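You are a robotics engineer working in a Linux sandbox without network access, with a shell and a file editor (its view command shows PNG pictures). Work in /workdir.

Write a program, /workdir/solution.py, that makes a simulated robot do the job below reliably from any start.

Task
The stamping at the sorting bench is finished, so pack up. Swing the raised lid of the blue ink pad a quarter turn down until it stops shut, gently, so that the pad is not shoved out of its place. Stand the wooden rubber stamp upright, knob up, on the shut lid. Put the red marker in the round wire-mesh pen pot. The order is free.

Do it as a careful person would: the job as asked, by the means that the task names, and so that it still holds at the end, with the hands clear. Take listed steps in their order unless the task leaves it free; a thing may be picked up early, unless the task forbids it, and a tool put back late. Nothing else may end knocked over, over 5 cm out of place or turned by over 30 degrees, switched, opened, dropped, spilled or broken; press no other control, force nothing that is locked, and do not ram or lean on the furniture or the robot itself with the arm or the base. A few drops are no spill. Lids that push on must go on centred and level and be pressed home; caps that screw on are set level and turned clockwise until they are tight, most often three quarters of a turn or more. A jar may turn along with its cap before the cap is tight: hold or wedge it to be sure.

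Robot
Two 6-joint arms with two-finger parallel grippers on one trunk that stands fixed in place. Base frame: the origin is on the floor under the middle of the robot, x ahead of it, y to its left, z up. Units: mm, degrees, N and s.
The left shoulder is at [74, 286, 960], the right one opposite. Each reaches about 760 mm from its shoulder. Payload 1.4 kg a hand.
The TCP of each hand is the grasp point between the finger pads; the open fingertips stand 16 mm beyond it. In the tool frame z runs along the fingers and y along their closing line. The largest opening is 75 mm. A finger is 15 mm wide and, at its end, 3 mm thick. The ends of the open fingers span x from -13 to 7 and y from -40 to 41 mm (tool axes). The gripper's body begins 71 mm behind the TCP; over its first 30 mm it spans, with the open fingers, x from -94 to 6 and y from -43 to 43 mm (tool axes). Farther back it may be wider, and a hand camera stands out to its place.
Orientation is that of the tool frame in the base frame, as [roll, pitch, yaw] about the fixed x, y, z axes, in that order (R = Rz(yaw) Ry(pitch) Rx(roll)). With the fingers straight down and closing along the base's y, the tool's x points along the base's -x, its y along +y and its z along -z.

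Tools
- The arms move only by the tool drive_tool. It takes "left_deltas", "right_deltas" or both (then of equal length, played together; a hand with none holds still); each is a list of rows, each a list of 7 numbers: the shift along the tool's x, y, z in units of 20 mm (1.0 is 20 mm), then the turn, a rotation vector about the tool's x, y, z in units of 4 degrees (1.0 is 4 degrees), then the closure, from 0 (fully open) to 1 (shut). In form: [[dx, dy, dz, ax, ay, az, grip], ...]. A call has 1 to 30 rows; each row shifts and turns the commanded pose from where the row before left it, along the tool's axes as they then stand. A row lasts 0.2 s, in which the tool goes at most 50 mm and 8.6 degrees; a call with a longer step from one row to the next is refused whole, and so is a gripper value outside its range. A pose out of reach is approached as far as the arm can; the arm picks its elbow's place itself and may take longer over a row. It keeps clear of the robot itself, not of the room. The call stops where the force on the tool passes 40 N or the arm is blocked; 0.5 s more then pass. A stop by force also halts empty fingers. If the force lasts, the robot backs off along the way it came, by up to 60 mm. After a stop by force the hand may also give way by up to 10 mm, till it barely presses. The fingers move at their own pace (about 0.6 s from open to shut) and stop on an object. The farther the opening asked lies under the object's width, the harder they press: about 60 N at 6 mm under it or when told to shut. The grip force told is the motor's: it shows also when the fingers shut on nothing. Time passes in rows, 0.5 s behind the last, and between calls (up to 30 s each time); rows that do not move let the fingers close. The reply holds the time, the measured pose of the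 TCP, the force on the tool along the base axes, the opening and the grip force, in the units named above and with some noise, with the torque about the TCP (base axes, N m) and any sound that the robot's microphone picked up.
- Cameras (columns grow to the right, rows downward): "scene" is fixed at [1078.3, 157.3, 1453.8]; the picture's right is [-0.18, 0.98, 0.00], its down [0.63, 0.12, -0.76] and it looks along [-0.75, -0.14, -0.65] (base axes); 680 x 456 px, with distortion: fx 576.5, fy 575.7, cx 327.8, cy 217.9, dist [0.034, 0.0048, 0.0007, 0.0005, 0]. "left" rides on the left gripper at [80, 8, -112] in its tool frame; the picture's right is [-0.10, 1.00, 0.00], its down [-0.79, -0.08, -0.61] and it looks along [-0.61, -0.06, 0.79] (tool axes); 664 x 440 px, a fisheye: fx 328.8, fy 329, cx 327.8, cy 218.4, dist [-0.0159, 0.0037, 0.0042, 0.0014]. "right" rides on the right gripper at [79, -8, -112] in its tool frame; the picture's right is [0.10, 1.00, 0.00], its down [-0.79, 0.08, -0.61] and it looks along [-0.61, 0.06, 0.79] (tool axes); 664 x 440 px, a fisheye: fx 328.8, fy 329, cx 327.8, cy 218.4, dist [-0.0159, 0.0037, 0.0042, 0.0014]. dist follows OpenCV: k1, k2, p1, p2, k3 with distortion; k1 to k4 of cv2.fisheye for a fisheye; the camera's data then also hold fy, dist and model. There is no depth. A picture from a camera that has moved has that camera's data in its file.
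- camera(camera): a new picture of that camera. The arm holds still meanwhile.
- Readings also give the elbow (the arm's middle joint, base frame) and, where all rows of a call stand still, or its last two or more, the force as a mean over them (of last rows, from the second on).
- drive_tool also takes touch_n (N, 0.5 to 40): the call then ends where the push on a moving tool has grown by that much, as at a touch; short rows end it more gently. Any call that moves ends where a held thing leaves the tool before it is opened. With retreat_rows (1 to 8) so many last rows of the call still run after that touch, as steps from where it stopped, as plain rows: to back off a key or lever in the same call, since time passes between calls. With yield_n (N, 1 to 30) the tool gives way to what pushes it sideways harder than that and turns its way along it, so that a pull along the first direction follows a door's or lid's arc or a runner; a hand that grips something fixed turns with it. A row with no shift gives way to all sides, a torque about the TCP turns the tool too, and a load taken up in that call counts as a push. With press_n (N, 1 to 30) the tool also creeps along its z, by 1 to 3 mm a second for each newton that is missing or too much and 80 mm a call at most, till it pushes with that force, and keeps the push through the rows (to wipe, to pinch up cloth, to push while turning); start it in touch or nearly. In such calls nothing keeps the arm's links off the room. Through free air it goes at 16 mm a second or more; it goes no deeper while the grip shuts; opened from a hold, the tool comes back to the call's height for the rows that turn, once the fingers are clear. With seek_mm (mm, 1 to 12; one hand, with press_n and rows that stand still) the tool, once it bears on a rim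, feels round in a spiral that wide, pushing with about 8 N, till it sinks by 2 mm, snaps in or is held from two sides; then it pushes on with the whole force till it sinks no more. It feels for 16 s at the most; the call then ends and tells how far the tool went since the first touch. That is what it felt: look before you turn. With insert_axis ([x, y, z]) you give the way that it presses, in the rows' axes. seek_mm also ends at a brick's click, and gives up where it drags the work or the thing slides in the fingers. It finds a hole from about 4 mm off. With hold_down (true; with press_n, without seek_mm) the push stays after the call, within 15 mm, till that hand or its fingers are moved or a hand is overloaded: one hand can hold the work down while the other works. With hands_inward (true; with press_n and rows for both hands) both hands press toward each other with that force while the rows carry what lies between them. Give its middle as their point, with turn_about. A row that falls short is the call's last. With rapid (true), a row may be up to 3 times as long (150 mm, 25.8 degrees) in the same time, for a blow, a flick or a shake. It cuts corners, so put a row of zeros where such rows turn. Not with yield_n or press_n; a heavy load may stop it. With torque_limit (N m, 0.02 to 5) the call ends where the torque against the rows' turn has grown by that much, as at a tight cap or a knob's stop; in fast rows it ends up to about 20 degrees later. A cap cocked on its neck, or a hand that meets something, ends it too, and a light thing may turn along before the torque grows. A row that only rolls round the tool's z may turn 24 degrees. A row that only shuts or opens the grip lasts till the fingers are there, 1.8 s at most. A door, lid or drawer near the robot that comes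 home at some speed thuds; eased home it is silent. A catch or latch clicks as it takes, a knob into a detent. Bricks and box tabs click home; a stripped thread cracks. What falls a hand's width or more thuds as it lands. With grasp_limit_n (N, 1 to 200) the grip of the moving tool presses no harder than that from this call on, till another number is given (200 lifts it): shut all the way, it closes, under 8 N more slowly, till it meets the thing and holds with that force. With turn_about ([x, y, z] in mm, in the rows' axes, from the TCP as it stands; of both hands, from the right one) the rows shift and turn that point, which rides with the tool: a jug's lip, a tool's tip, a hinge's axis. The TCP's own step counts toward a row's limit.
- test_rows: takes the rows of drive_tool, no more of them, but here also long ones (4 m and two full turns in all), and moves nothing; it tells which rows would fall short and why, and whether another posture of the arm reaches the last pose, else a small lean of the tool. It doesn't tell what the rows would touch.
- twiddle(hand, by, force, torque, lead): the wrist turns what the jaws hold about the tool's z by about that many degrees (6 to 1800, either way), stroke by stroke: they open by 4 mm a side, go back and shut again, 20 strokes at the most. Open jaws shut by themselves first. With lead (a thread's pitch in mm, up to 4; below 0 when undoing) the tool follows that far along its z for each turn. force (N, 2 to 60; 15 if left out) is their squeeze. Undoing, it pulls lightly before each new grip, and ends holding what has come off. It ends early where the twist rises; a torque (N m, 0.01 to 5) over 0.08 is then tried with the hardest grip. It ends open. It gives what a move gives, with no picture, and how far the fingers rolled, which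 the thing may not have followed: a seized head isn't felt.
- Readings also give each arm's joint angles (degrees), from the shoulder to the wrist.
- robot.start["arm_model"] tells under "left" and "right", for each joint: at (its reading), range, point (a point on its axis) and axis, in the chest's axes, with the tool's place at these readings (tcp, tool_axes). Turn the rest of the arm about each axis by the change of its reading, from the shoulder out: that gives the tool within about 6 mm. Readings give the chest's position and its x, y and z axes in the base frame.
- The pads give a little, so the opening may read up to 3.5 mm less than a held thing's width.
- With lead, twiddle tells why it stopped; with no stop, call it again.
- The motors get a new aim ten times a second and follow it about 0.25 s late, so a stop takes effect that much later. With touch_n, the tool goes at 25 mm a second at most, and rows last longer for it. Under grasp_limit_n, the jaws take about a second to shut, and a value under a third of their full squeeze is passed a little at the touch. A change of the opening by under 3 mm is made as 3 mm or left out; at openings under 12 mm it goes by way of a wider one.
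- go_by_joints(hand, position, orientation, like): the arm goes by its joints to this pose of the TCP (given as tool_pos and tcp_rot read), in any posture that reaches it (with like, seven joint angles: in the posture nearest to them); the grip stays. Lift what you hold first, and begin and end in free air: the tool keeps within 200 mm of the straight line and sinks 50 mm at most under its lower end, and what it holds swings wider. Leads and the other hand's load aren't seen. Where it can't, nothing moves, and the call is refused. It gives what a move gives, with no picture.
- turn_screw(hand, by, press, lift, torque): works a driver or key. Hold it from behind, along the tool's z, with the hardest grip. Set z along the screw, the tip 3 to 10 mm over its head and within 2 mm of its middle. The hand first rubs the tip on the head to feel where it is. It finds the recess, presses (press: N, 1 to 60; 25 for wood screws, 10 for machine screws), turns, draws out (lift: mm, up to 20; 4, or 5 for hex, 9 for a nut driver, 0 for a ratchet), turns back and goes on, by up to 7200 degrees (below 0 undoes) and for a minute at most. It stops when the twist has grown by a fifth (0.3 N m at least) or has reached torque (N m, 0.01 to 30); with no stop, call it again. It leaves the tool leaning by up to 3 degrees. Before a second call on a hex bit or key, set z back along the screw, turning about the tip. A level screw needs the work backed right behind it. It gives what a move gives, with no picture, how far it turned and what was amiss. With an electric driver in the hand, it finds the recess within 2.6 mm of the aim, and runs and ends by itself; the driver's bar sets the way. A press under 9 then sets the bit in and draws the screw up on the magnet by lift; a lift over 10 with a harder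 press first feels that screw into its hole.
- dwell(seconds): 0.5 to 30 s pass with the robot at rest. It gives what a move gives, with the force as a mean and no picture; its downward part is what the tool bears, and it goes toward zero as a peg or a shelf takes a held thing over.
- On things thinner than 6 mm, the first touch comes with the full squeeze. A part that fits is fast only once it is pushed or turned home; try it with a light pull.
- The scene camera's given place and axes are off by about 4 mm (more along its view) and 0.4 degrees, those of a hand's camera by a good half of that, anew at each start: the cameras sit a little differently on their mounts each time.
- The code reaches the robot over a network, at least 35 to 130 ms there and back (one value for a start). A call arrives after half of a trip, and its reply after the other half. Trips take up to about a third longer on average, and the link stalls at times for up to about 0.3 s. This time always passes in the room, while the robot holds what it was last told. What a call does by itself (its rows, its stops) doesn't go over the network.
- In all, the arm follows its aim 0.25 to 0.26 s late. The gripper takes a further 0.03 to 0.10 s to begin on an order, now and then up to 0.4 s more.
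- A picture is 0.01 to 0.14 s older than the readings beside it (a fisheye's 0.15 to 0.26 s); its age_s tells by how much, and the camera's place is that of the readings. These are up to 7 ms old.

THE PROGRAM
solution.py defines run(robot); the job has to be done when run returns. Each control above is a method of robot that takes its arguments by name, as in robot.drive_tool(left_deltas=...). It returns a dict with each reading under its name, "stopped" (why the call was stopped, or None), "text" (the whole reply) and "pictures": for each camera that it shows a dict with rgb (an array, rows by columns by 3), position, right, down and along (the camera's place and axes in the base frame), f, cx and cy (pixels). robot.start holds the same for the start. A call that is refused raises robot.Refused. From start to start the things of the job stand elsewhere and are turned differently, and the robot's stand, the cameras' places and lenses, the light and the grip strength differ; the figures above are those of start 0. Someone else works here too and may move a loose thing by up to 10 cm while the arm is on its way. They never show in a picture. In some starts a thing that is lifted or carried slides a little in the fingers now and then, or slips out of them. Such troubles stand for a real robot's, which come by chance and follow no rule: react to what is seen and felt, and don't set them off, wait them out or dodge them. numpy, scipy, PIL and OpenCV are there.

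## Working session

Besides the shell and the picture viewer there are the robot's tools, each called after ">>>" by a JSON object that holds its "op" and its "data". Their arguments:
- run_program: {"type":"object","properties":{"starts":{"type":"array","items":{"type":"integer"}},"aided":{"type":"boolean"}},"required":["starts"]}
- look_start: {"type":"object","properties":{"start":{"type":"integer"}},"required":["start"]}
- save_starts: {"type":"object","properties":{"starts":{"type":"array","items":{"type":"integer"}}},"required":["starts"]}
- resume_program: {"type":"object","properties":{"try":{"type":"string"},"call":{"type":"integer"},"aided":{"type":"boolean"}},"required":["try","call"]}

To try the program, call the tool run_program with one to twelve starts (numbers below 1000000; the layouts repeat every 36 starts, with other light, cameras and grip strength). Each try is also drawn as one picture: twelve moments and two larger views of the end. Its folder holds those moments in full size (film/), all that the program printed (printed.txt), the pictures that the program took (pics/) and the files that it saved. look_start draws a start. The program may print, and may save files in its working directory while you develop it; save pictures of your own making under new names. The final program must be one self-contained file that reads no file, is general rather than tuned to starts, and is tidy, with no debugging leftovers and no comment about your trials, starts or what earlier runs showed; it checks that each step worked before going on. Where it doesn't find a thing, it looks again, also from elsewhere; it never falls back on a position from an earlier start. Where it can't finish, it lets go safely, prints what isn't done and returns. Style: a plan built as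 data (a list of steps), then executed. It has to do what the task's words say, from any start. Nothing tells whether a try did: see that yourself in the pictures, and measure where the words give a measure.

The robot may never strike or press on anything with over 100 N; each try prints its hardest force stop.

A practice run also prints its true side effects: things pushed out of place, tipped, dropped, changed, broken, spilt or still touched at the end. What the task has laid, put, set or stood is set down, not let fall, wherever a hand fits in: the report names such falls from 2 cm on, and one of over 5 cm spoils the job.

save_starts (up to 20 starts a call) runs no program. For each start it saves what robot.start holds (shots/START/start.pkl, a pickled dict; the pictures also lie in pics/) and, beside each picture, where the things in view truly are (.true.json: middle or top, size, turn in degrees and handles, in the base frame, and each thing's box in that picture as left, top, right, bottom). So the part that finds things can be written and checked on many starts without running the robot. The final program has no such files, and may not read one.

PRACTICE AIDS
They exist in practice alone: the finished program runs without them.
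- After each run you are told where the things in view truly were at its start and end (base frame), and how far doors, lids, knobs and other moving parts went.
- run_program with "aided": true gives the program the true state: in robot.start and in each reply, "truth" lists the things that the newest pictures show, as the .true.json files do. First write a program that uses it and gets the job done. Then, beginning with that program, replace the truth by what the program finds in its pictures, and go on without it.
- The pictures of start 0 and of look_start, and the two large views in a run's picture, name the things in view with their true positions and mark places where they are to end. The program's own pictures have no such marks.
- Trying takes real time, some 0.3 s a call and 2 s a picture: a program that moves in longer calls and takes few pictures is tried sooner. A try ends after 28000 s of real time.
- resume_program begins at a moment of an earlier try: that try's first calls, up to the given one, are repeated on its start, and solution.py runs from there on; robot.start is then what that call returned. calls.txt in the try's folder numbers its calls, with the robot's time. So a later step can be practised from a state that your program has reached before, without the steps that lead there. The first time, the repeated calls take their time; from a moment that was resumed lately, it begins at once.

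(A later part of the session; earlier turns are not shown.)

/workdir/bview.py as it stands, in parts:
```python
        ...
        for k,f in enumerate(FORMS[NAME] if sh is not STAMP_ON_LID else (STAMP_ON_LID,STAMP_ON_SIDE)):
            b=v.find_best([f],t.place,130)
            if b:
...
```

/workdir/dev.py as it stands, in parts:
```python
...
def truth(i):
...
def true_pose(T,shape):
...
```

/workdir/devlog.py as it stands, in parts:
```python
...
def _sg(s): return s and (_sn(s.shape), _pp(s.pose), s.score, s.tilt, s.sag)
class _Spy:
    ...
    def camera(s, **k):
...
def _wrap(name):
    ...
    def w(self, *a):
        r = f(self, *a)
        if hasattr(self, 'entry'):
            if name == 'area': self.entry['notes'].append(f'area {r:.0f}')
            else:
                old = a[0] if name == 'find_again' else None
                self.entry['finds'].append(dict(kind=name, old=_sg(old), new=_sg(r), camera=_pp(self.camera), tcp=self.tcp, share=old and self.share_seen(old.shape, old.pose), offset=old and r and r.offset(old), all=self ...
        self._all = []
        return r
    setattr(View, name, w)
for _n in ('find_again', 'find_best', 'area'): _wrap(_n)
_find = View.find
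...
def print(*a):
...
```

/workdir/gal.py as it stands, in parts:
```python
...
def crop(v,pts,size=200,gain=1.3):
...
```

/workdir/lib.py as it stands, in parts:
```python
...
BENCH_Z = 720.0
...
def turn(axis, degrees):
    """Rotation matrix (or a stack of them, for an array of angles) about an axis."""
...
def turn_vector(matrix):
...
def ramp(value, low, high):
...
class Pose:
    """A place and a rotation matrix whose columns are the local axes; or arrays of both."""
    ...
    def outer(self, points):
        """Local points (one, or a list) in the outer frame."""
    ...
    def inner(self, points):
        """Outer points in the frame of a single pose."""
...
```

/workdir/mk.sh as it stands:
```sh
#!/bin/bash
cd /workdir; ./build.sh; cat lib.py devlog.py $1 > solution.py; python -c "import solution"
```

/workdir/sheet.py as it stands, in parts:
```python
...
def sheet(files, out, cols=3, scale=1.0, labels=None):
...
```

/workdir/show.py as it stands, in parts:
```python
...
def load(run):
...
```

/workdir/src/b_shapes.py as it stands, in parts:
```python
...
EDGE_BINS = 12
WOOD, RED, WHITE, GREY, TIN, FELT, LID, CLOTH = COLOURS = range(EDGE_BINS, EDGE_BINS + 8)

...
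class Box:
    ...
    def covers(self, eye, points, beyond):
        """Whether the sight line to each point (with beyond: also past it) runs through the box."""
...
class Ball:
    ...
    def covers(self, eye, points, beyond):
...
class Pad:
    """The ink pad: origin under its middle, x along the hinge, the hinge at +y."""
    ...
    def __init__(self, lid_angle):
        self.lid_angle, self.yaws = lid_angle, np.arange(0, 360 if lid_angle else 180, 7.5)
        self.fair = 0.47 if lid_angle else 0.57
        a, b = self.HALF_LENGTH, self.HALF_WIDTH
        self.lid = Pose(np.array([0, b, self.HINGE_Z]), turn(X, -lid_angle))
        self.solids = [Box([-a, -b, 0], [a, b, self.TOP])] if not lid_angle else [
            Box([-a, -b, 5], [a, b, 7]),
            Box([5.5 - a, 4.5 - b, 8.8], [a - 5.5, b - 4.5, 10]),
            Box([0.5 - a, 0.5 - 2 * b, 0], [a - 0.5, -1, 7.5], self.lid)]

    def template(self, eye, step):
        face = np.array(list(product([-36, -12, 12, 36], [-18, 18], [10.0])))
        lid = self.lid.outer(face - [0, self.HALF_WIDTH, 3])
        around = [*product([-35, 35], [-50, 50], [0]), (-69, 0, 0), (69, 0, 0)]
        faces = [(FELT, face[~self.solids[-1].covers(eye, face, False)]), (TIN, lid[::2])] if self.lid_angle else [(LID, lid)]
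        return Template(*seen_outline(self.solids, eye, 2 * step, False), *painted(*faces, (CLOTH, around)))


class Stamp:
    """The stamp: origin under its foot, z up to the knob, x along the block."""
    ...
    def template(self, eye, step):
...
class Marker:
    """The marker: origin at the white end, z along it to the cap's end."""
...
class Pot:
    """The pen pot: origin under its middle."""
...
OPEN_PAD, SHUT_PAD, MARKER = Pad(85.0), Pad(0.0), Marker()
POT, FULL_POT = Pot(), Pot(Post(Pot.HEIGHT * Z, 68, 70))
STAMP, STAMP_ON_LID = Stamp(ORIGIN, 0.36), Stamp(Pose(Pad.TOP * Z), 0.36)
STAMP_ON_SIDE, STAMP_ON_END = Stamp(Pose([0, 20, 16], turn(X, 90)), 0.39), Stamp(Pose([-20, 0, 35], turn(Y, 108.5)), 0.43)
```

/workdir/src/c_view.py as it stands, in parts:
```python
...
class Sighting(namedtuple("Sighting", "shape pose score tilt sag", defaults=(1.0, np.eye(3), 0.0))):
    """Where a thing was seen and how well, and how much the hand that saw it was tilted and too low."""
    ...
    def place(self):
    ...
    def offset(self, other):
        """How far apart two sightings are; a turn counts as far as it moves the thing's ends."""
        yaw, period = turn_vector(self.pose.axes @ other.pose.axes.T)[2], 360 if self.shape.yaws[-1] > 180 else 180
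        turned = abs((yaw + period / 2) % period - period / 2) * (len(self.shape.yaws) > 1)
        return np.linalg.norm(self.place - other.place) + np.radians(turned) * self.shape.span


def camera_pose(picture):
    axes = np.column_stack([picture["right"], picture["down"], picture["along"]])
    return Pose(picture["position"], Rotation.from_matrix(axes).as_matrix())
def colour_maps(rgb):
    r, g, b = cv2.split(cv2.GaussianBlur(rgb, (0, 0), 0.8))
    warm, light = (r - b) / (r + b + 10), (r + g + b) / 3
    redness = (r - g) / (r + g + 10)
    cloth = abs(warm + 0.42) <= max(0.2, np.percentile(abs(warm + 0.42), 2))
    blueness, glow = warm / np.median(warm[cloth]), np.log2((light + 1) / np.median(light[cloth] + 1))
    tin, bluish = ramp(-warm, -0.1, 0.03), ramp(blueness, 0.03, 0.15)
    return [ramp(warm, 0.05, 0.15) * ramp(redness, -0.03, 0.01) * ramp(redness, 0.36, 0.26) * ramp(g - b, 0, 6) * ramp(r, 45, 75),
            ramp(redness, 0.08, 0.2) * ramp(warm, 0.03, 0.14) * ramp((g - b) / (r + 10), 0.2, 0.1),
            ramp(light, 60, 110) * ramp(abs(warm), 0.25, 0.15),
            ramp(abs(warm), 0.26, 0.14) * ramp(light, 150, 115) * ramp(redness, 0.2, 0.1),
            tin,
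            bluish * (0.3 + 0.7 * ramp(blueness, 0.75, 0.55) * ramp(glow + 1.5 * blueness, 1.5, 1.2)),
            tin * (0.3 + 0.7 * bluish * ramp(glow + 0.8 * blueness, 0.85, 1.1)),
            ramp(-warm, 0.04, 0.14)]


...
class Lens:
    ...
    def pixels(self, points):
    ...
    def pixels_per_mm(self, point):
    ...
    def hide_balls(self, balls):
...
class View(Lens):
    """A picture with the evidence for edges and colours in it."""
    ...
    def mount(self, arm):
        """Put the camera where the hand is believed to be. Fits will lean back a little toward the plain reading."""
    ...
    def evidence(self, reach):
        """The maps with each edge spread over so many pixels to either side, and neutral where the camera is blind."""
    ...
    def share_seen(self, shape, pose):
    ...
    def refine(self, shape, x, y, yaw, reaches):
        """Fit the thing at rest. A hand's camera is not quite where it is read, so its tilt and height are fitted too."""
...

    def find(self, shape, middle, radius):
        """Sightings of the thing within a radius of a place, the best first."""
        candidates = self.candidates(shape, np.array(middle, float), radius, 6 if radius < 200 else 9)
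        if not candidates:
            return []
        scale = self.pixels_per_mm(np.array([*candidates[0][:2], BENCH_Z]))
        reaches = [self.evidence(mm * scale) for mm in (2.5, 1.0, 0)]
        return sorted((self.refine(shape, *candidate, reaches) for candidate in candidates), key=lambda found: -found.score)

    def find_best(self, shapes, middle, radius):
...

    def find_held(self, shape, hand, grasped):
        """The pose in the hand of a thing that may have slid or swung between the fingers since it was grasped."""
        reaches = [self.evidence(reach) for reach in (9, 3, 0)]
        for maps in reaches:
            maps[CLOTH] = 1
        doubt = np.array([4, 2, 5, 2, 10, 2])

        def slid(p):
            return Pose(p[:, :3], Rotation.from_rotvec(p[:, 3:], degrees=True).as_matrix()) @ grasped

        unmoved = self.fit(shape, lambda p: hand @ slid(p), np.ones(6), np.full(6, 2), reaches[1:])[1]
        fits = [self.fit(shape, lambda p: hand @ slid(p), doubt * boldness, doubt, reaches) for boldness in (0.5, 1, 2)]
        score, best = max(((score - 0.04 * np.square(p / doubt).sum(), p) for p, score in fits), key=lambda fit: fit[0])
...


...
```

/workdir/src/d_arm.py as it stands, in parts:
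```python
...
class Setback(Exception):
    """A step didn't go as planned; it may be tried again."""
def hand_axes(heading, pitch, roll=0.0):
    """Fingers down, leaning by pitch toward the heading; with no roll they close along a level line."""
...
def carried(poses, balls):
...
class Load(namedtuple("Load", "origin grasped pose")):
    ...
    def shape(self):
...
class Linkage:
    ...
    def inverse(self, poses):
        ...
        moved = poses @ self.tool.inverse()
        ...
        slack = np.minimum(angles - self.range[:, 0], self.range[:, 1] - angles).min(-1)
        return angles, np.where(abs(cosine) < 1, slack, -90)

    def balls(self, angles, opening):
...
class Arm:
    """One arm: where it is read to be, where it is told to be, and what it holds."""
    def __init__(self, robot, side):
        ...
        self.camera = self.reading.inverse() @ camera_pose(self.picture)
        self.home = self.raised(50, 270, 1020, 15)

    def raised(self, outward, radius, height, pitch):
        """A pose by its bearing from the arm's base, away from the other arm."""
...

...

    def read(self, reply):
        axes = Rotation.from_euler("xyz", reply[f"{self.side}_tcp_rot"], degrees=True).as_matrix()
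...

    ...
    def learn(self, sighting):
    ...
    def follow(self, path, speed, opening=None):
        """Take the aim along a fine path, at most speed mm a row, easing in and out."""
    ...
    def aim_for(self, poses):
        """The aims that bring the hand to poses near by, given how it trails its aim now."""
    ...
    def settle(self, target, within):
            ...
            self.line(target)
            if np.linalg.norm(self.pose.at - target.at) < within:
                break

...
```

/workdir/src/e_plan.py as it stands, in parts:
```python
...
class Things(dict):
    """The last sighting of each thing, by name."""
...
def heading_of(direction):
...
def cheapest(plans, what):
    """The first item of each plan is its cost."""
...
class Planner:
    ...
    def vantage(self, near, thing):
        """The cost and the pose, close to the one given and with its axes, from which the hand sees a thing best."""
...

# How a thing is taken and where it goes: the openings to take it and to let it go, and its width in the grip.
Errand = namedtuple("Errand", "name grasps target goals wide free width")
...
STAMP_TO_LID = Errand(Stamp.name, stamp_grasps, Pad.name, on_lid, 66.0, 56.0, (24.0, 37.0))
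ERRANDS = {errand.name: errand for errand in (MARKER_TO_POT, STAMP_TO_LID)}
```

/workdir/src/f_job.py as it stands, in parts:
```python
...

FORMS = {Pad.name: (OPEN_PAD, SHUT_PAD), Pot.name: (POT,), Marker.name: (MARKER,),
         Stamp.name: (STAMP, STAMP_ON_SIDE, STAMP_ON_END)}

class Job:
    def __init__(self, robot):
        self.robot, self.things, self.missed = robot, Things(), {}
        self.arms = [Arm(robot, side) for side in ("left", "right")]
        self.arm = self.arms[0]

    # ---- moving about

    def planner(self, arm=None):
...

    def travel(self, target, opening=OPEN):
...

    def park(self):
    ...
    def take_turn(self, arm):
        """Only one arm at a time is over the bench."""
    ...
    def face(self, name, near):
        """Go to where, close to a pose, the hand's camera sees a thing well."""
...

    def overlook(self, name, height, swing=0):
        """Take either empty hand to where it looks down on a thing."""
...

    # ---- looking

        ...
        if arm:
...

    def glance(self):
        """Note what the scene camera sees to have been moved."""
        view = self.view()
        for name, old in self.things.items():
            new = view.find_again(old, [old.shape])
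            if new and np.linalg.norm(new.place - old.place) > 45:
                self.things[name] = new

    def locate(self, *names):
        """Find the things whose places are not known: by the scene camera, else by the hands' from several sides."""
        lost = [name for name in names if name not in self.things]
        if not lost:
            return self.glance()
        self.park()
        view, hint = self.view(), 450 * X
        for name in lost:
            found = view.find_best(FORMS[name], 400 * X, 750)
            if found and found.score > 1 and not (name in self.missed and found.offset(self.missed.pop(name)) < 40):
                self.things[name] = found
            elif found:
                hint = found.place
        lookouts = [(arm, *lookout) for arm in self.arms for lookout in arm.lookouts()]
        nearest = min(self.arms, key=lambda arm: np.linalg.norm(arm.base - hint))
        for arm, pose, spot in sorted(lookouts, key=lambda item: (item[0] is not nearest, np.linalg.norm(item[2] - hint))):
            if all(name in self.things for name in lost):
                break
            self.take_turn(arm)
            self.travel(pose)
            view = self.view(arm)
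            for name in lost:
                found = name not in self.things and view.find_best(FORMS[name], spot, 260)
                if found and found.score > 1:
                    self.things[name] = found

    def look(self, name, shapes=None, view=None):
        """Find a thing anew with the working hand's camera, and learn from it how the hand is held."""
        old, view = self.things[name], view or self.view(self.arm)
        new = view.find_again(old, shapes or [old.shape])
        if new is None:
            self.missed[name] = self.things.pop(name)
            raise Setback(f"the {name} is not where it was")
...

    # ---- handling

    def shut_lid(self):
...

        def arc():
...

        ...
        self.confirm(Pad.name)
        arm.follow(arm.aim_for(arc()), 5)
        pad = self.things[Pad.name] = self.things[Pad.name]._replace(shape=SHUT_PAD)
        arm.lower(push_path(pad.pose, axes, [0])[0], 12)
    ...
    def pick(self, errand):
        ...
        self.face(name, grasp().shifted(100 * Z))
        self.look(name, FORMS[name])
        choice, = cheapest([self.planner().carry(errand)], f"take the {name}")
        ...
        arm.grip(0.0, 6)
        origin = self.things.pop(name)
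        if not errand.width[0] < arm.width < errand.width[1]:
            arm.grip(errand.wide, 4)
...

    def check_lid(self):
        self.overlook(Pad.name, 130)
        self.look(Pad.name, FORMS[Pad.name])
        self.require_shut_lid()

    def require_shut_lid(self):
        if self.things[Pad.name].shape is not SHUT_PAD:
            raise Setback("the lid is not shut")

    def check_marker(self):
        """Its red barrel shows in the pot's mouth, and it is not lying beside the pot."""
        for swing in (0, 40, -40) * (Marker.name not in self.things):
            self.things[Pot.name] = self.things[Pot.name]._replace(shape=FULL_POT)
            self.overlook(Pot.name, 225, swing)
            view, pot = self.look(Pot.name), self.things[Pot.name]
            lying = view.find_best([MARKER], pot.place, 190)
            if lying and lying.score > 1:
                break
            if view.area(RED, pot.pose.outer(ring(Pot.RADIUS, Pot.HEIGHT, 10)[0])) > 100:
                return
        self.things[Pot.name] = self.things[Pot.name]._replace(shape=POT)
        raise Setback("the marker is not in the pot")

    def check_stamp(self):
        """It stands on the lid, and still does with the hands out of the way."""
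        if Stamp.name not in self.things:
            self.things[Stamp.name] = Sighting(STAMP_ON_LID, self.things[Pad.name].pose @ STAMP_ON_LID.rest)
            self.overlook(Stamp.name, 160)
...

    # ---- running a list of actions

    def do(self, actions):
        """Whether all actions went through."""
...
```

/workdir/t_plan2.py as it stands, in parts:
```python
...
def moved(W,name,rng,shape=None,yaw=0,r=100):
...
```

View /workdir/v/s.png

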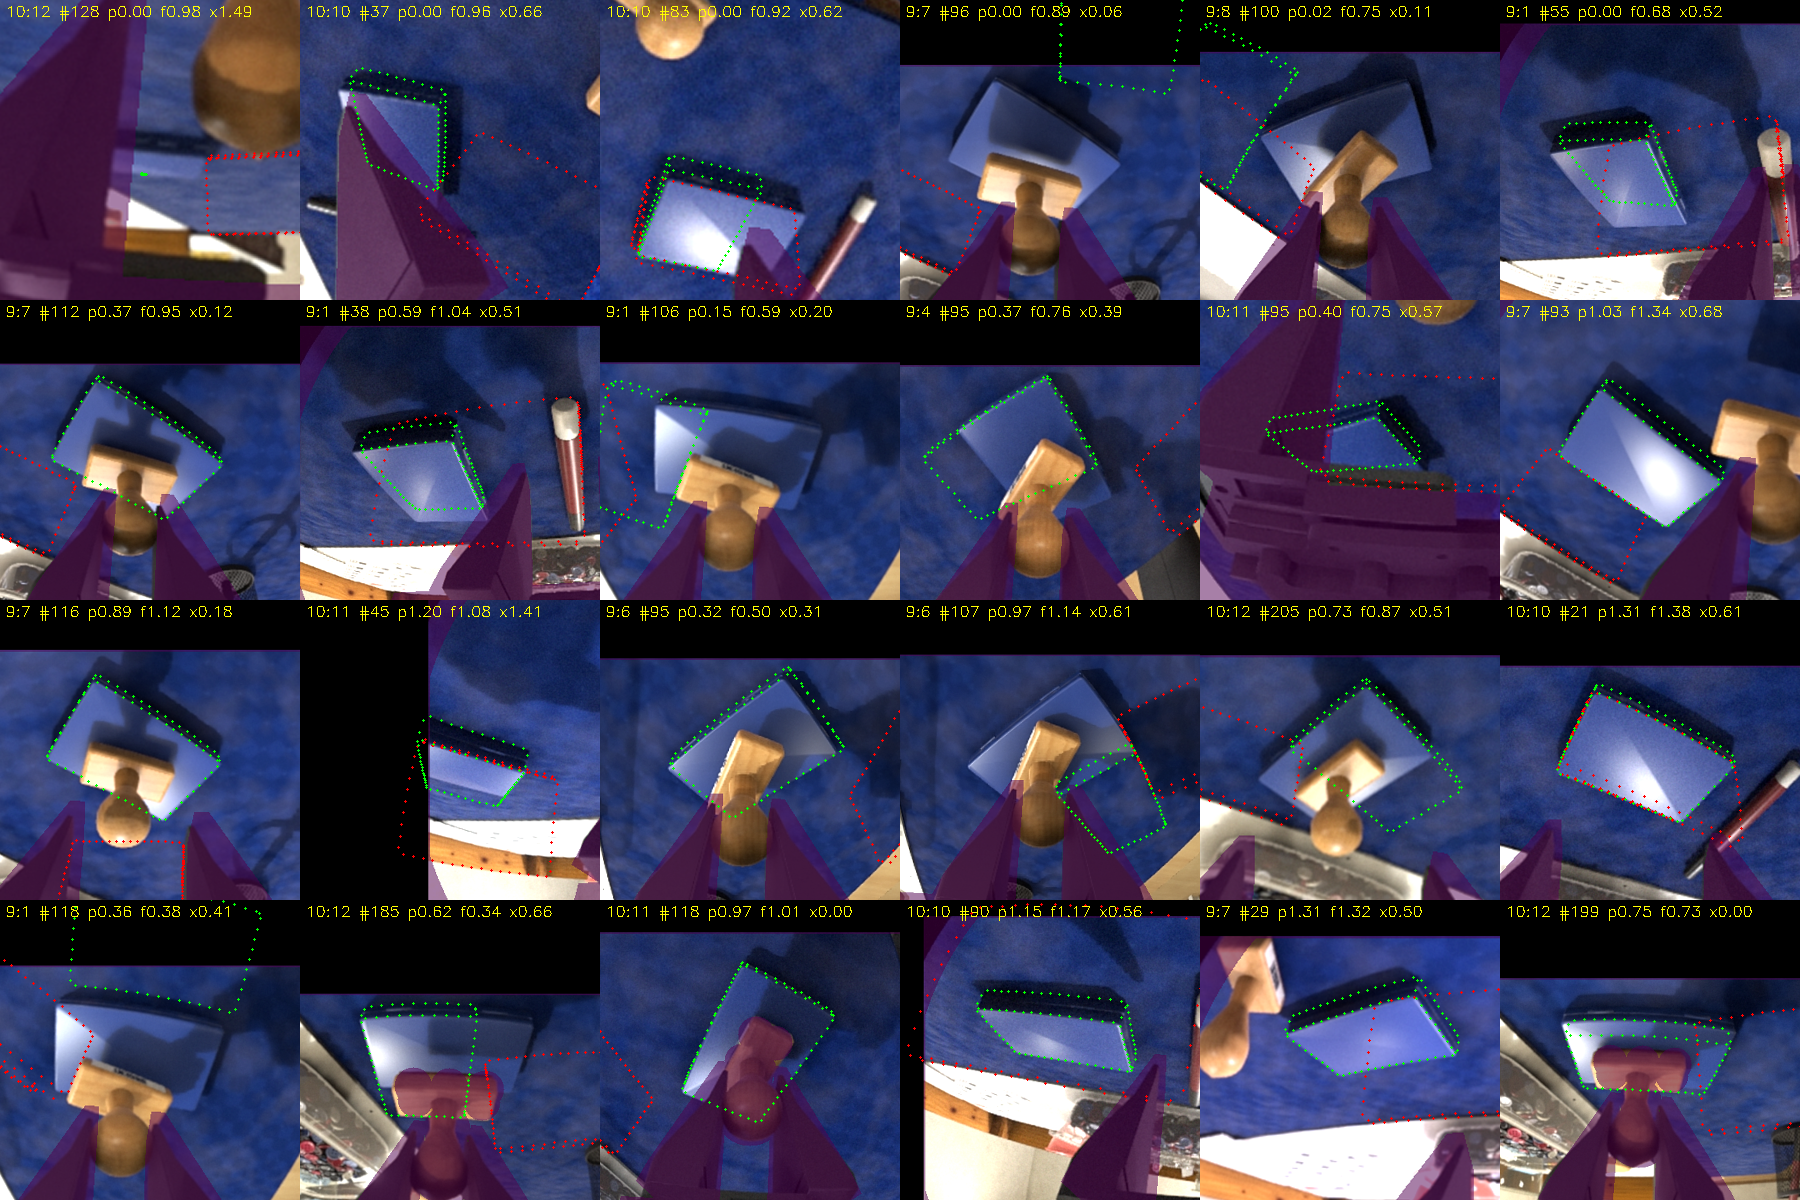

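```bash
cd /workdir && export OMP_NUM_THREADS=1 OPENBLAS_NUM_THREADS=1; python - <<'EOF'
def sub(p,*pairs):
    s=open(p).read()
    for a,b in pairs:
        if isinstance(a,tuple): a=s[s.index(a[0]):s.index(a[1])]
        assert s.count(a)==1,(a,s.count(a)); s=s.replace(a,b)
    open(p,'w').write(s)
open('ed.py','w').write('''def sub(p,*pairs):
    p='/workdir/src/'+p; s=open(p).read()
    for a,b in pairs:
        if isinstance(a,tuple): i=s.index(a[0]); a=s[i:s.index(a[1],i)]
        assert s.count(a)==1,(a,s.count(a)); s=s.replace(a,b)
    open(p,'w').write(s)
''')
from ed import sub
sub('b_shapes.py',
("FELT, LID, CLOTH = COLOURS = range(EDGE_BINS, EDGE_BINS + 8)","FELT, LID, HIDDEN, CLOTH = COLOURS = range(EDGE_BINS, EDGE_BINS + 9)"),
("""        faces = [(FELT, face[~self.solids[-1].covers(eye, face, False)]), (TIN, lid[::2])] if self.lid_angle else [(LID, lid)]
""","""        hidden = self.solids[-1].covers(eye, face, False)
        faces = [(FELT, face[~hidden]), (HIDDEN, face[hidden]), (TIN, lid[::2])] if self.lid_angle else [(LID, lid)]
"""),
("0.47 if lid_angle else 0.57","0.42 if lid_angle else 0.48"))
sub('c_view.py',
("""1.1)),
""","""1.1)),
            np.full_like(light, 0.65),
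"""),
(("    def find(self, shape, middle, radius):","    def find_held"),'''    def find(self, shape, middle, radius, *guesses):
        """Sightings of the thing within a radius of a place, the best first."""
        candidates = [*guesses, *self.candidates(shape, np.array(middle, float), radius, 6 if radius < 200 else 9)]
        if not candidates:
            return []
        scale = self.pixels_per_mm(np.array([*candidates[0][:2], BENCH_Z]))
        reaches = [self.evidence(mm * scale) for mm in (2.5, 1.0, 0)]
        return sorted((self.refine(shape, *candidate, reaches) for candidate in candidates), key=lambda found: -found.score)

    def find_any(self, shapes, middle, radius):
        return sorted((found for shape in shapes for found in self.find(shape, middle, radius)), key=lambda found: -found.score)

    def find_again(self, old, shapes):
        """The best sighting near an earlier one, or None. It takes less to believe that the thing has stayed."""
        guess = (*old.place[:2], turn_vector(old.pose.axes @ old.shape.rest.axes.T)[2])
        found = [new for shape in shapes for new in self.find(shape, old.place, 130, *[guess] * (shape is old.shape))]
        found = [(new.score + 0.3 * new.matches(old), new) for new in found if new.score > (0.35 if new.matches(old) else 1)]
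        return max(found, key=lambda rated: rated[0], default=(0, None))[1]

'''),
("""        return np.linalg.norm(self.place - other.place) + np.radians(turned) * self.shape.span
""","""        return np.linalg.norm(self.place - other.place) + np.radians(turned) * self.shape.span

    def matches(self, other, within=25):
        return self.shape is other.shape and self.offset(other) < within
"""))
sub('d_arm.py',
("        return angles, np.where(abs(cosine) < 1, slack, -90)\n","""        stretch_left = abs(upper) + abs(fore) - abs(span)
        return angles, np.where(abs(cosine) < 1, np.minimum(slack, 0.7 * (stretch_left - 8)), -90)
"""),
("""        self.home = self.raised(50, 270, 1020, 15)
""","""        outward = 50 * np.sign(self.base[1])
        self.home = Pose([*(self.base + 270 * turn(Z, outward) @ X)[:2], 1020], hand_axes(outward, 15))
"""),
(("    def raised(self","    def read(self"),""),
("""            if np.linalg.norm(self.pose.at - target.at) < within:
""","""            if np.linalg.norm(self.pose.at - target.at) < within or np.linalg.norm(self.reading.at - self.aim.at) > 27:
"""))
sub('f_job.py',
(("FORMS = {","    # ---- moving about"),'''class Job:
    def __init__(self, robot):
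        self.robot, self.things, self.missed = robot, Things(), {}
        self.forms = {shape.name: [shape] for shape in (OPEN_PAD, POT, MARKER, STAMP)}
        self.arms = [Arm(robot, side) for side in ("left", "right")]
        self.arm = self.arms[0]

'''),
(("    def overlook(self","    # ---- looking"),'''    def overlook(self, thing, height, swing=0):
        """Take either empty hand to where it looks down on a thing."""
        plans = []
        for arm, pitch in product(self.arms, (0, 20, 40)):
            near = Pose([*thing.place[:2], BENCH_Z + height], hand_axes(heading_of(thing.place - arm.base) + swing, pitch))
            cost, pose = self.planner(arm).vantage(near, thing)
            plans.append((cost + pitch / 30 + 3 * (arm is not self.arm), arm, pose))
        arm, pose = cheapest(plans, f"see the {thing.shape.name}")
        self.take_turn(arm)
        self.travel(pose)

'''),
(("    def glance(self):","    # ---- handling"),'''    def glance(self):
        """Note what the scene camera sees to have been moved."""
        view = self.view()
        for name, old in self.things.items():
            new = view.find_again(old, [old.shape])
            if new and np.linalg.norm(new.place - old.place) > 45:
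                self.things[name] = new

    def locate(self, *names):
        """Find the things whose places are not known: by the scene camera where it is sure, else by a search."""
        lost = [name for name in names if name not in self.things]
        if not lost:
            return self.glance()
        self.park()
        view = self.view()
        guesses = {name: view.find_any(self.forms[name], 400 * X, 750) for name in lost}
        for name, found in guesses.items():
            if found and found[0].score > 1.2 and not (name in self.missed and found[0].matches(self.missed[name], 40)):
                self.things[name] = found[0]
        for name in lost:
            if name not in self.things:
                self.search(name, guesses[name])

    def search(self, name, guesses):
        """Look from above at the likely places, until two pictures from different sides agree on the thing."""
        places = [*guesses[:1], *filter(None, [self.missed.get(name)]), *self.things.values(), *guesses[1:4]]
        for swing in (0, 35, -35) * 3:
            if not places:
                break
            near = places.pop(0)
            if self.do([(Job.overlook, near, 190, swing)]):
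                for found in self.view(self.arm).find_any(self.forms[name], near.place, 260)[:1]:
                    if found.score > 1 and any(found.matches(guess, 35) for guess in guesses):
                        self.things[name] = found
                        return
                    if found.score > 1:
                        guesses, places = [found, *guesses], [found, *places]

    def look(self, name, view=None):
        """Find a thing anew with the working hand's camera, and learn from it how the hand is held."""
        old, view = self.things[name], view or self.view(self.arm)
        new = view.find_again(old, self.forms[name])
        if new is None or new.score < 0.65:
            self.lose(name)
        self.things[name] = new
        if new.shape is not old.shape:
            raise Setback(f"the {name} is not as it was thought to be")
        self.arm.learn(new)
        view.mount(self.arm)
        return view

    def confirm(self, name):
        """A further look from where the hand is. The thing may be hidden or hard to make out from there."""
        view, old = self.view(self.arm), self.things[name]
        new, in_sight = view.find_again(old, [old.shape]), view.share_seen(old.shape, old.pose) > 0.55
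        if new and not new.matches(old):
            self.things[name] = new
            raise Setback(f"the {name} has been moved")
        if in_sight and not new:
            self.lose(name)
        if in_sight and new.score > 0.9:
            self.things[name] = new
            self.arm.learn(new)

    def lose(self, name):
        self.missed[name] = self.things.pop(name)
        raise Setback(f"the {name} is not where it was")

'''),
("""        arm.follow(arm.aim_for(arc()), 5)
""","""        self.forms[Pad.name] = [SHUT_PAD, OPEN_PAD]
        arm.follow(arm.aim_for(arc()), 5)
"""),
("self.look(name, FORMS[name])","self.look(name)"),
("""        origin = self.things.pop(name)
""","""        origin = self.missed[name] = self.things.pop(name)
        self.forms[name] = errand.forms
"""),
(("    def check_lid(self):","    def require_shut_lid"),'''    def check_lid(self):
        """From above, the lid's bright top shows where the felt was. Once shut, it stays so."""
        self.locate(Pad.name)
        self.overlook(self.things[Pad.name], 130)
        view = self.view(self.arm)
        shut = view.find_again(self.things[Pad.name]._replace(shape=SHUT_PAD), [SHUT_PAD])
        if shut and shut.score > 1.1:
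            self.things[Pad.name], self.forms[Pad.name] = shut, [SHUT_PAD]
        else:
            self.look(Pad.name, view)
            raise Setback("the lid is not seen to be shut")

'''),
("""            self.things[Pot.name] = self.things[Pot.name]._replace(shape=FULL_POT)
            self.overlook(Pot.name, 225, swing)
""","""            self.things[Pot.name], self.forms[Pot.name] = self.things[Pot.name]._replace(shape=FULL_POT), [FULL_POT]
            self.overlook(self.things[Pot.name], 225, swing)
"""),
("""            lying = view.find_best([MARKER], pot.place, 190)
            if lying and lying.score > 1:
""","""            if any(lying.score > 1 for lying in view.find(MARKER, pot.place, 190)):
"""),
("""        self.things[Pot.name] = self.things[Pot.name]._replace(shape=POT)
""","""        self.things[Pot.name], self.forms[Pot.name] = self.things[Pot.name]._replace(shape=POT), [POT]
"""),
(("        if Stamp.name not in self.things:\n","    # ---- running"),'''        for swing in (0, 40) * (Stamp.name not in self.things):
            pad = self.things[Pad.name]
            self.overlook(Sighting(STAMP_ON_LID, pad.pose @ STAMP_ON_LID.rest), 160, swing)
            view = self.view(self.arm)
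            for stamp in view.find_any([STAMP_ON_LID, *STAMP_TO_LID.forms[1:]], pad.place, 130)[:1]:
                if stamp.shape is STAMP_ON_LID and stamp.score > 1:
                    view.hide_balls(carried(stamp.pose, Stamp.balls))
                    pad = view.find_again(pad, [SHUT_PAD])
                    if pad and np.all(abs(pad.pose.inner(stamp.pose.at)[:2]) < [32, 22]):
                        self.things[Stamp.name], self.things[Pad.name] = stamp, pad
                        return
        raise Setback("the stamp is not standing on the lid")

'''),
("It stands on the lid, and still does with the hands out of the way.","It stands upright, well inside the lid's edges."),
)
sub('e_plan.py',
(("# How a thing is taken and where","ERRANDS = "),'''# How a thing is taken and where it goes: the openings to take it and to let it go, its width in the grip,
# and the ways it may lie once it has been handled.
Errand = namedtuple("Errand", "name grasps target goals wide free width forms")
MARKER_TO_POT = Errand(Marker.name, marker_grasps, Pot.name, in_pot, 44.0, 36.0, (8.0, 19.0), [MARKER])
STAMP_TO_LID = Errand(Stamp.name, stamp_grasps, Pad.name, on_lid, 66.0, 56.0, (24.0, 37.0), [STAMP, STAMP_ON_SIDE, STAMP_ON_END])
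'''))
s=open('devlog.py').read()
s=s.replace("'find_best', 'area'","'find_any', 'area'").replace("new=_sg(r),","new=_sg(r[0] if name == 'find_any' and r else r or None),").replace("offset=old and r and r.offset(old)","offset=old and r and r.offset(old)")
open('devlog.py','w').write(s)
EOF
cat >> dev.py <<'EOF'
FORMS={Pad.name:(OPEN_PAD,SHUT_PAD),Pot.name:(POT,),Marker.name:(MARKER,),Stamp.name:(STAMP,STAMP_ON_SIDE,STAMP_ON_END)}
EOF
sed -i 's/b=v.find_best(\[f\],t.place,130)/b=(v.find(f,t.place,130) or [None])[0]/' bview.py
./mk.sh; cat t_scene.py; cat t_plan3.py | head -30
```

```text
from dev import *
import multiprocessing as mp
cv2.setNumThreads(1)
def one(i):
    st=pickle.load(open(f'shots/{i}/start.pkl','rb')); T=truth(i)
    t0=time.time(); p=st['pictures']['scene']; v=View(p,camera_pose(p)); s=f'{i} {time.time()-t0:.1f}s '
    for sh in [OPEN_PAD,STAMP,MARKER,POT]:
        t0=time.time(); f=v.find(sh); q=true_pose(T,sh)
        if not f: s+='| NONE '; continue
        d,y=perr(sh,f[0].pose,q)
        wrong=[x.score for x in f if np.linalg.norm(perr(sh,x.pose,q)[0])>25 or abs(perr(sh,x.pose,q)[1])>25]
        bad='!!' if np.linalg.norm(d)>25 or abs(y)>15 else ''
        s+=f'| {bad}{f[0].score:.2f}/{max(wrong+[0]):.2f} {d[0]:.0f},{d[1]:.0f},{y:.0f} {time.time()-t0:.1f}s '
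    return s
if __name__=='__main__':
    with mp.Pool(2) as p:
        for s in p.imap(one,eval(sys.argv[1])): print(s,flush=True)
from t_plan2 import *
def why(A,W,E):
    s=''
    for a in A:
        P=Planner(a,W); G,c=E.grasps(W[E.name].pose); c0=c+Planner(a,Things()).strain(G,E.wide,(E.name,BENCH)); c=c+P.strain(G,E.wide,(E.name,BENCH))
        put=min(P.set_down(E,Load(W[E.name],h,h))[0] for h in [G[i].inverse()@W[E.name].pose for i in range(0,len(c),3)])
        s+=f' {a.side[0]}: pick {c.min():.0f} (alone {c0.min():.0f}) put {put:.0f}'
    return s+' '+' '.join(f"{n[-3:]} {t.place[:2].round().astype(int).tolist()}" for n,t in W.items())+f' yaw {heading_of(W[E.name].pose.axes[:,2]):.0f}'
def one(i):
    r=FakeRobot(i); W0=world(i); rng=np.random.default_rng(i); out=[]
    A=[Arm(r,h) for h in ('left','right')]
    W1=Things(W0); W1[Pad.name]=W0[Pad.name]._replace(shape=SHUT_PAD)
    W2=Things(W1); del W2[Marker.name]; W2[Pot.name]=W2[Pot.name]._replace(shape=FULL_POT)
    for k in range(4):
        moved(W0,Pad.name,rng,yaw=20)
        for tag,W,E in [('pot',moved(W1,Pot.name,rng),MARKER_TO_POT),('marker',moved(W1,Marker.name,rng,yaw=25),MARKER_TO_POT),('any',moved(W1,Marker.name,rng,yaw=180,r=150),MARKER_TO_POT),
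            ('stamp',moved(W2,Stamp.name,rng,yaw=25),STAMP_TO_LID),('pad',moved(W2,Pad.name,rng,yaw=25),STAMP_TO_LID),('side',moved(W2,Stamp.name,rng,STAMP_ON_SIDE,180),STAMP_TO_LID),('end',moved(W2,Stamp.name,rng,STAMP_ON_END,180),STAMP_TO_LID)]:
            if tag=='end' and (k or i%3): continue
            if min(Planner(a,W).carry(E)[0] for a in A)>=1000: out.append(f'{tag} {i}'+why(A,W,E))
    return out
if __name__=='__main__':
    with mp.Pool(2) as p: print('\n'.join(sorted(sum(p.map(one,range(36)),[]))))
```

```bash
cd /workdir && export OMP_NUM_THREADS=1 OPENBLAS_NUM_THREADS=1; sed -i "s/v=View(p,camera_pose(p))/v=View(p)/; s/f=v.find(sh);/f=v.find(sh,400*X,750);/; s/ {time.time()-t0:.1f}s '$/ '/" t_scene.py; python t_scene.py "range(36)"; cat t_plan2.py | tail -25
```

```text
0 | 1.84/0.80 -5,-4,-0 | 2.39/1.08 -4,-5,-0 | 2.75/0.19 -4,-4,-0 | 2.21/0.15 -4,-2,0 
1 | 1.34/0.00 3,5,1 | 2.65/0.00 0,1,0 | 2.80/0.27 1,3,0 | 2.64/0.04 3,3,0 
2 | 1.96/0.87 -7,2,-0 | 2.77/1.18 -7,1,-0 | 2.84/0.94 -9,1,0 | 2.72/0.18 -8,0,0 
3 | 1.55/0.65 2,4,1 | 2.52/0.22 3,3,-0 | 2.69/0.92 2,4,0 | 2.22/0.36 1,6,0 
4 | 1.77/0.77 -9,1,0 | 2.44/0.30 -14,-1,-0 | 2.71/0.12 -11,2,-0 | 2.49/0.12 -8,3,0 
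5 | 1.80/0.81 2,-1,0 | 2.64/0.37 2,-1,-1 | 2.80/0.28 2,-2,-0 | 2.62/0.07 4,-2,0 
6 | 1.52/0.70 9,6,0 | 2.53/0.60 6,5,-0 | 2.75/0.20 6,7,0 | 2.72/0.12 9,7,0 
7 | 1.08/0.43 -4,-8,-1 | 2.40/0.77 -8,-9,0 | 2.68/0.22 -6,-8,-0 | 2.66/0.01 -4,-8,0 
8 | 1.26/0.00 -3,-4,1 | 1.60/0.50 -5,-8,2 | 2.65/0.05 -8,-8,0 | 1.34/0.18 -9,-9,0 
9 | 1.29/0.58 -4,-8,-0 | 2.08/0.00 -9,-13,-1 | 2.76/0.21 -4,-9,-0 | 2.59/0.30 -1,-7,0 
10 | 1.60/0.75 1,3,0 | 1.76/1.05 0,3,2 | 2.60/0.92 2,5,-1 | 1.84/0.09 1,6,0 
11 | 1.70/0.70 -7,-2,0 | 2.51/0.40 -6,-4,2 | 2.82/0.14 -6,-2,-0 | 1.94/0.10 -3,-2,0 
12 | 1.79/0.84 2,-2,0 | 2.52/0.00 2,-7,0 | 2.78/0.81 2,-2,0 | 2.58/0.00 1,-2,0 
13 | 1.67/0.71 1,-3,0 | 0.87/0.60 2,-2,-2 | 2.65/0.05 2,-2,-0 | 2.55/0.05 5,-4,0 
14 | 1.72/0.57 -3,-7,1 | 2.65/0.67 -2,-8,3 | 2.87/0.16 -3,-6,0 | 2.08/0.10 -1,-6,0 
15 | !!0.52/0.52 12,-14,-179 | 1.01/0.00 17,0,2 | 2.71/0.12 13,-0,1 | 2.40/0.00 11,-2,0 
16 | 1.75/0.96 -2,-13,0 | 2.02/1.01 -9,-18,3 | 2.66/0.19 -4,-10,-0 | 2.72/0.29 -2,-9,0 
17 | 1.81/0.77 1,-8,-0 | 2.58/0.49 0,-9,0 | 2.63/0.32 0,-9,-0 | 2.81/0.10 1,-11,0 
18 | 1.20/0.18 -6,1,1 | 2.13/0.77 -8,1,0 | 2.64/0.84 -11,3,-0 | 1.79/0.22 -12,2,0 
19 | 1.49/0.71 9,4,-0 | 1.44/0.02 10,3,-1 | 2.67/0.26 8,3,-0 | 1.63/0.18 10,2,0 
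20 | 1.54/0.77 -5,0,0 | 2.48/1.07 -5,-0,0 | 2.58/0.84 -7,1,-0 | 1.81/0.15 -7,-1,0 
21 | 1.83/0.83 -9,3,0 | 2.57/0.22 -11,1,-1 | 2.76/0.70 -11,4,-0 | 2.49/0.06 -9,4,0 
22 | 1.72/0.79 -3,-3,1 | 2.48/0.37 -3,-7,-0 | 2.75/0.75 -4,-3,0 | 2.53/0.13 -4,-4,0 
23 | 1.11/0.27 9,-0,0 | 1.33/0.17 6,-1,-2 | 2.82/0.12 6,-0,-0 | 2.01/0.20 9,-1,0 
24 | 1.21/0.47 4,-6,0 | 1.42/0.29 4,-8,2 | 2.84/0.83 4,-8,0 | 2.45/0.00 7,-4,0 
25 | 1.09/0.65 2,-13,0 | 2.71/0.84 3,-13,1 | 2.28/0.85 0,-15,-1 | 2.17/0.24 -1,-21,0 
26 | 1.65/0.62 8,-3,1 | 2.50/0.65 8,-2,-1 | 2.72/0.27 7,-2,0 | 2.42/0.10 6,-3,0 
27 | 1.90/1.34 11,9,1 | 2.23/0.77 13,7,3 | 2.78/0.17 9,7,0 | 2.71/0.22 10,6,0 
28 | 1.16/0.47 -3,2,-0 | 2.38/0.34 -3,-2,1 | 2.62/0.81 -2,-3,-0 | 2.85/0.08 1,-5,0 
29 | 1.77/0.72 -4,9,1 | 1.62/0.12 -5,8,-0 | 2.52/0.22 -7,10,-0 | 2.73/0.11 -3,8,0 
30 | 1.27/0.39 6,-7,1 | 2.72/0.53 2,-9,3 | 2.78/0.86 3,-8,0 | 2.40/0.10 1,-7,0 
31 | 1.39/0.76 -0,-13,0 | 2.40/1.22 -3,-14,-0 | 2.62/0.82 -1,-10,0 | 2.65/0.00 1,-6,0 
32 | 1.09/0.36 -10,-2,-0 | 1.07/0.00 -15,-7,-0 | 2.75/0.12 -12,-3,0 | 2.92/0.17 -10,-3,0 
33 | 1.77/0.87 4,10,0 | 2.69/1.14 6,12,0 | 2.51/0.81 2,11,-0 | 2.73/0.07 5,10,0 
34 | 2.02/1.65 5,-2,-0 | 2.90/0.57 6,-2,-0 | 2.52/0.78 6,-1,-0 | 2.42/0.10 5,-2,0 
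35 | 1.17/0.32 -4,2,-0 | 2.88/0.30 -8,-2,-1 | 2.65/0.15 -6,2,-0 | 2.42/0.15 -3,3,0 
        s=W[name]; a=rng.uniform(0,360); d=turn(Z,a)@X*rng.uniform(0.3*r,r); p=s.place*[1,1,0]
        pose=Pose(p+d,turn(Z,rng.uniform(-yaw,yaw)))@s.pose.shifted(-p)
        V=Things(W); V[name]=Sighting(shape or s.shape,pose@shape.rest if shape else pose)
        if free(V,name) and (V[name].place[0]>290 or s.place[0]<290): return V
    return W
def one(i):
    r=FakeRobot(i); W0=world(i); rng=np.random.default_rng(i); out={}
    A=[Arm(r,h) for h in ('left','right')]
    W1=Things(W0); W1[Pad.name]=W0[Pad.name]._replace(shape=SHUT_PAD)
    W2=Things(W1); del W2[Marker.name]; W2[Pot.name]=W2[Pot.name]._replace(shape=FULL_POT)
    best=lambda W,E: min(Planner(a,W).carry(E)[0] for a in A)
    for k in range(4):
        W=moved(W0,Pad.name,rng,yaw=20); out.setdefault('push',[]).append(min(Planner(a,W).push()[0] for a in A))
        out.setdefault('pot',[]).append(best(moved(W1,Pot.name,rng),MARKER_TO_POT))
        out.setdefault('marker',[]).append(best(moved(W1,Marker.name,rng,yaw=25),MARKER_TO_POT))
        out.setdefault('marker any',[]).append(best(moved(W1,Marker.name,rng,yaw=180,r=150),MARKER_TO_POT))
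        out.setdefault('stamp',[]).append(best(moved(W2,Stamp.name,rng,yaw=25),STAMP_TO_LID))
        out.setdefault('pad',[]).append(best(moved(W2,Pad.name,rng,yaw=25),STAMP_TO_LID))
        out.setdefault('side',[]).append(best(moved(W2,Stamp.name,rng,STAMP_ON_SIDE,180),STAMP_TO_LID))
        out.setdefault('end',[]).append(best(moved(W2,Stamp.name,rng,STAMP_ON_END,180),STAMP_TO_LID))
    return out
if __name__=='__main__':
    with mp.Pool(2) as p: R=p.map(one,range(36))
    for k in R[0]:
        c=np.array([r[k] for r in R]); print(k,f'median {np.median(c):.1f} >10: {np.mean(c>10):.2f} barred {np.mean(c>=1000):.2f}',np.flatnonzero((c>=1000).any(1)))
```

```bash
cd /workdir && export OMP_NUM_THREADS=1 OPENBLAS_NUM_THREADS=1; python - <<'EOF'
from dev import *
from gal import crop
ims=[]
for i in (15,32,9,25,23,7):
    st=pickle.load(open(f'shots/{i}/start.pkl','rb')); T=truth(i); v=View(st['pictures']['scene']); q=true_pose(T,OPEN_PAD)
    s=v.find(OPEN_PAD,q.at,1,(*q.at[:2],T['ink pad']['yaw']))[0]; print(i,s.score)
    pts=q.outer(OPEN_PAD.template(q.inner(v.camera.at),5).points)
    rgb=v.picture['rgb']; a=crop(v,pts,280)
    print(rgb[v.pixels(s.pose.outer([[0,0,10.],[0,-18,10],[30,-18,10],[0,-60,0]]))].tolist())
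    v.picture=dict(v.picture,rgb=np.dstack([v.maps[FELT],v.maps[:12].max(0),v.maps[LID]])*190); ims+=[a,crop(v,pts,280)]
sheet(ims,'v/s.png',cols=6)
EOF
python t_plan2.py
```

```text
15 0.29012203624803734
[[78, 74, 85], [101, 93, 103], [106, 96, 108], [44, 51, 91]]
32 1.0119484711999764
[[67, 65, 84], [75, 72, 90], [76, 74, 91], [34, 44, 85]]
9 1.2636078547124996
[[42, 48, 77], [59, 63, 92], [54, 59, 87], [30, 46, 94]]
25 1.082145596203739
[[32, 36, 59], [41, 44, 65], [46, 49, 69], [21, 34, 73]]
23 1.0980098214868
[[46, 68, 135], [50, 70, 136], [52, 73, 137], [43, 53, 92]]
7 1.0626189512749245
[[47, 70, 148], [69, 81, 143], [60, 71, 124], [32, 49, 99]]
push median 0.3 >10: 0.01 barred 0.01 [13]
pot median 1.5 >10: 0.04 barred 0.03 [12 23 32]
marker median 1.6 >10: 0.10 barred 0.05 [ 1 10 12 23 24 28]
marker any median 3.1 >10: 0.23 barred 0.17 [ 0  1  3  5  6  7  8 10 11 16 21 23 24 27 28 29 30]
stamp median 1.2 >10: 0.01 barred 0.01 [20]
pad median 1.2 >10: 0.01 barred 0.01 [13]
side median 6.2 >10: 0.28 barred 0.01 [15]
end median 23.1 >10: 0.83 barred 0.37 [ 1  2  4  5  6  7  8  9 11 12 13 14 15 17 18 19 20 21 23 24 25 26 27 28
 30 31 32 34 35]
```

View /workdir/v/s.png

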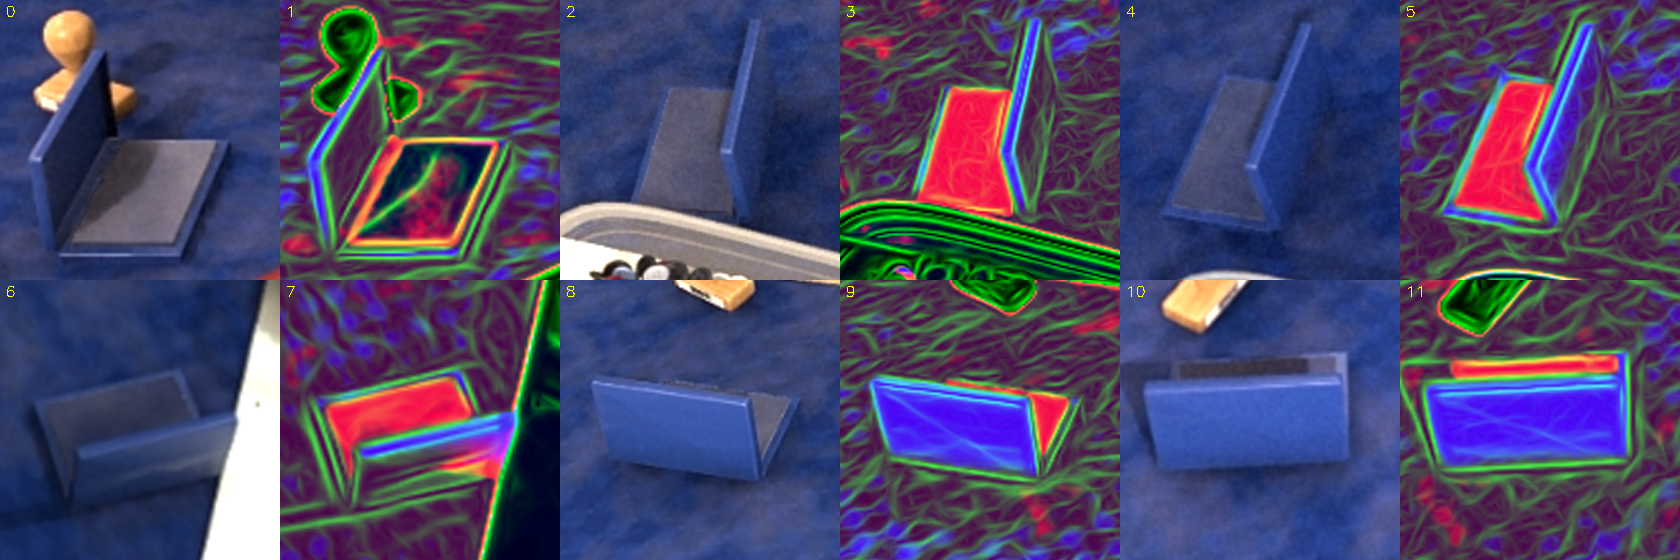

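```bash
cd /workdir && export OMP_NUM_THREADS=1 OPENBLAS_NUM_THREADS=1; python - <<'EOF'
from ed import sub
sub('c_view.py',
("    tin, bluish = ramp(-warm, -0.1, 0.03), ramp(blueness, 0.03, 0.15)\n","    tin = ramp(-warm, -0.1, 0.0)\n"),
("bluish * (0.3 + 0.7 * ramp(blueness, 0.75","tin * (0.3 + 0.7 * ramp(blueness, 0.75"),
("0.7 * bluish * ramp(glow","0.7 * ramp(blueness, 0.03, 0.15) * ramp(glow"))
EOF
./mk.sh; python t_scene.py "[15,32,25,9]"; python t_plan.py 2>&1 | tail -38 | cut -c1-150
```

```text
15 | 1.59/0.73 14,-2,0 | 1.01/0.00 17,0,2 | 2.71/0.12 13,-0,1 | 2.40/0.00 11,-2,0 
32 | 1.09/0.36 -10,-2,-0 | 1.07/0.00 -15,-7,-0 | 2.75/0.12 -12,-3,0 | 2.92/0.17 -10,-3,0 
25 | 1.09/0.65 2,-13,0 | 2.71/0.84 3,-13,1 | 2.28/0.85 0,-15,-1 | 2.17/0.24 -1,-21,0 
9 | 1.29/0.58 -4,-8,-0 | 2.08/0.00 -9,-13,-1 | 2.76/0.21 -4,-9,-0 | 2.59/0.30 -1,-7,0 
Traceback (most recent call last):
  File "/workdir/t_plan.py", line 24, in <module>
    for s in p.imap(one,eval(sys.argv[1])): print(s,flush=True)
                             ~~~~~~~~^^^
IndexError: list index out of range
```

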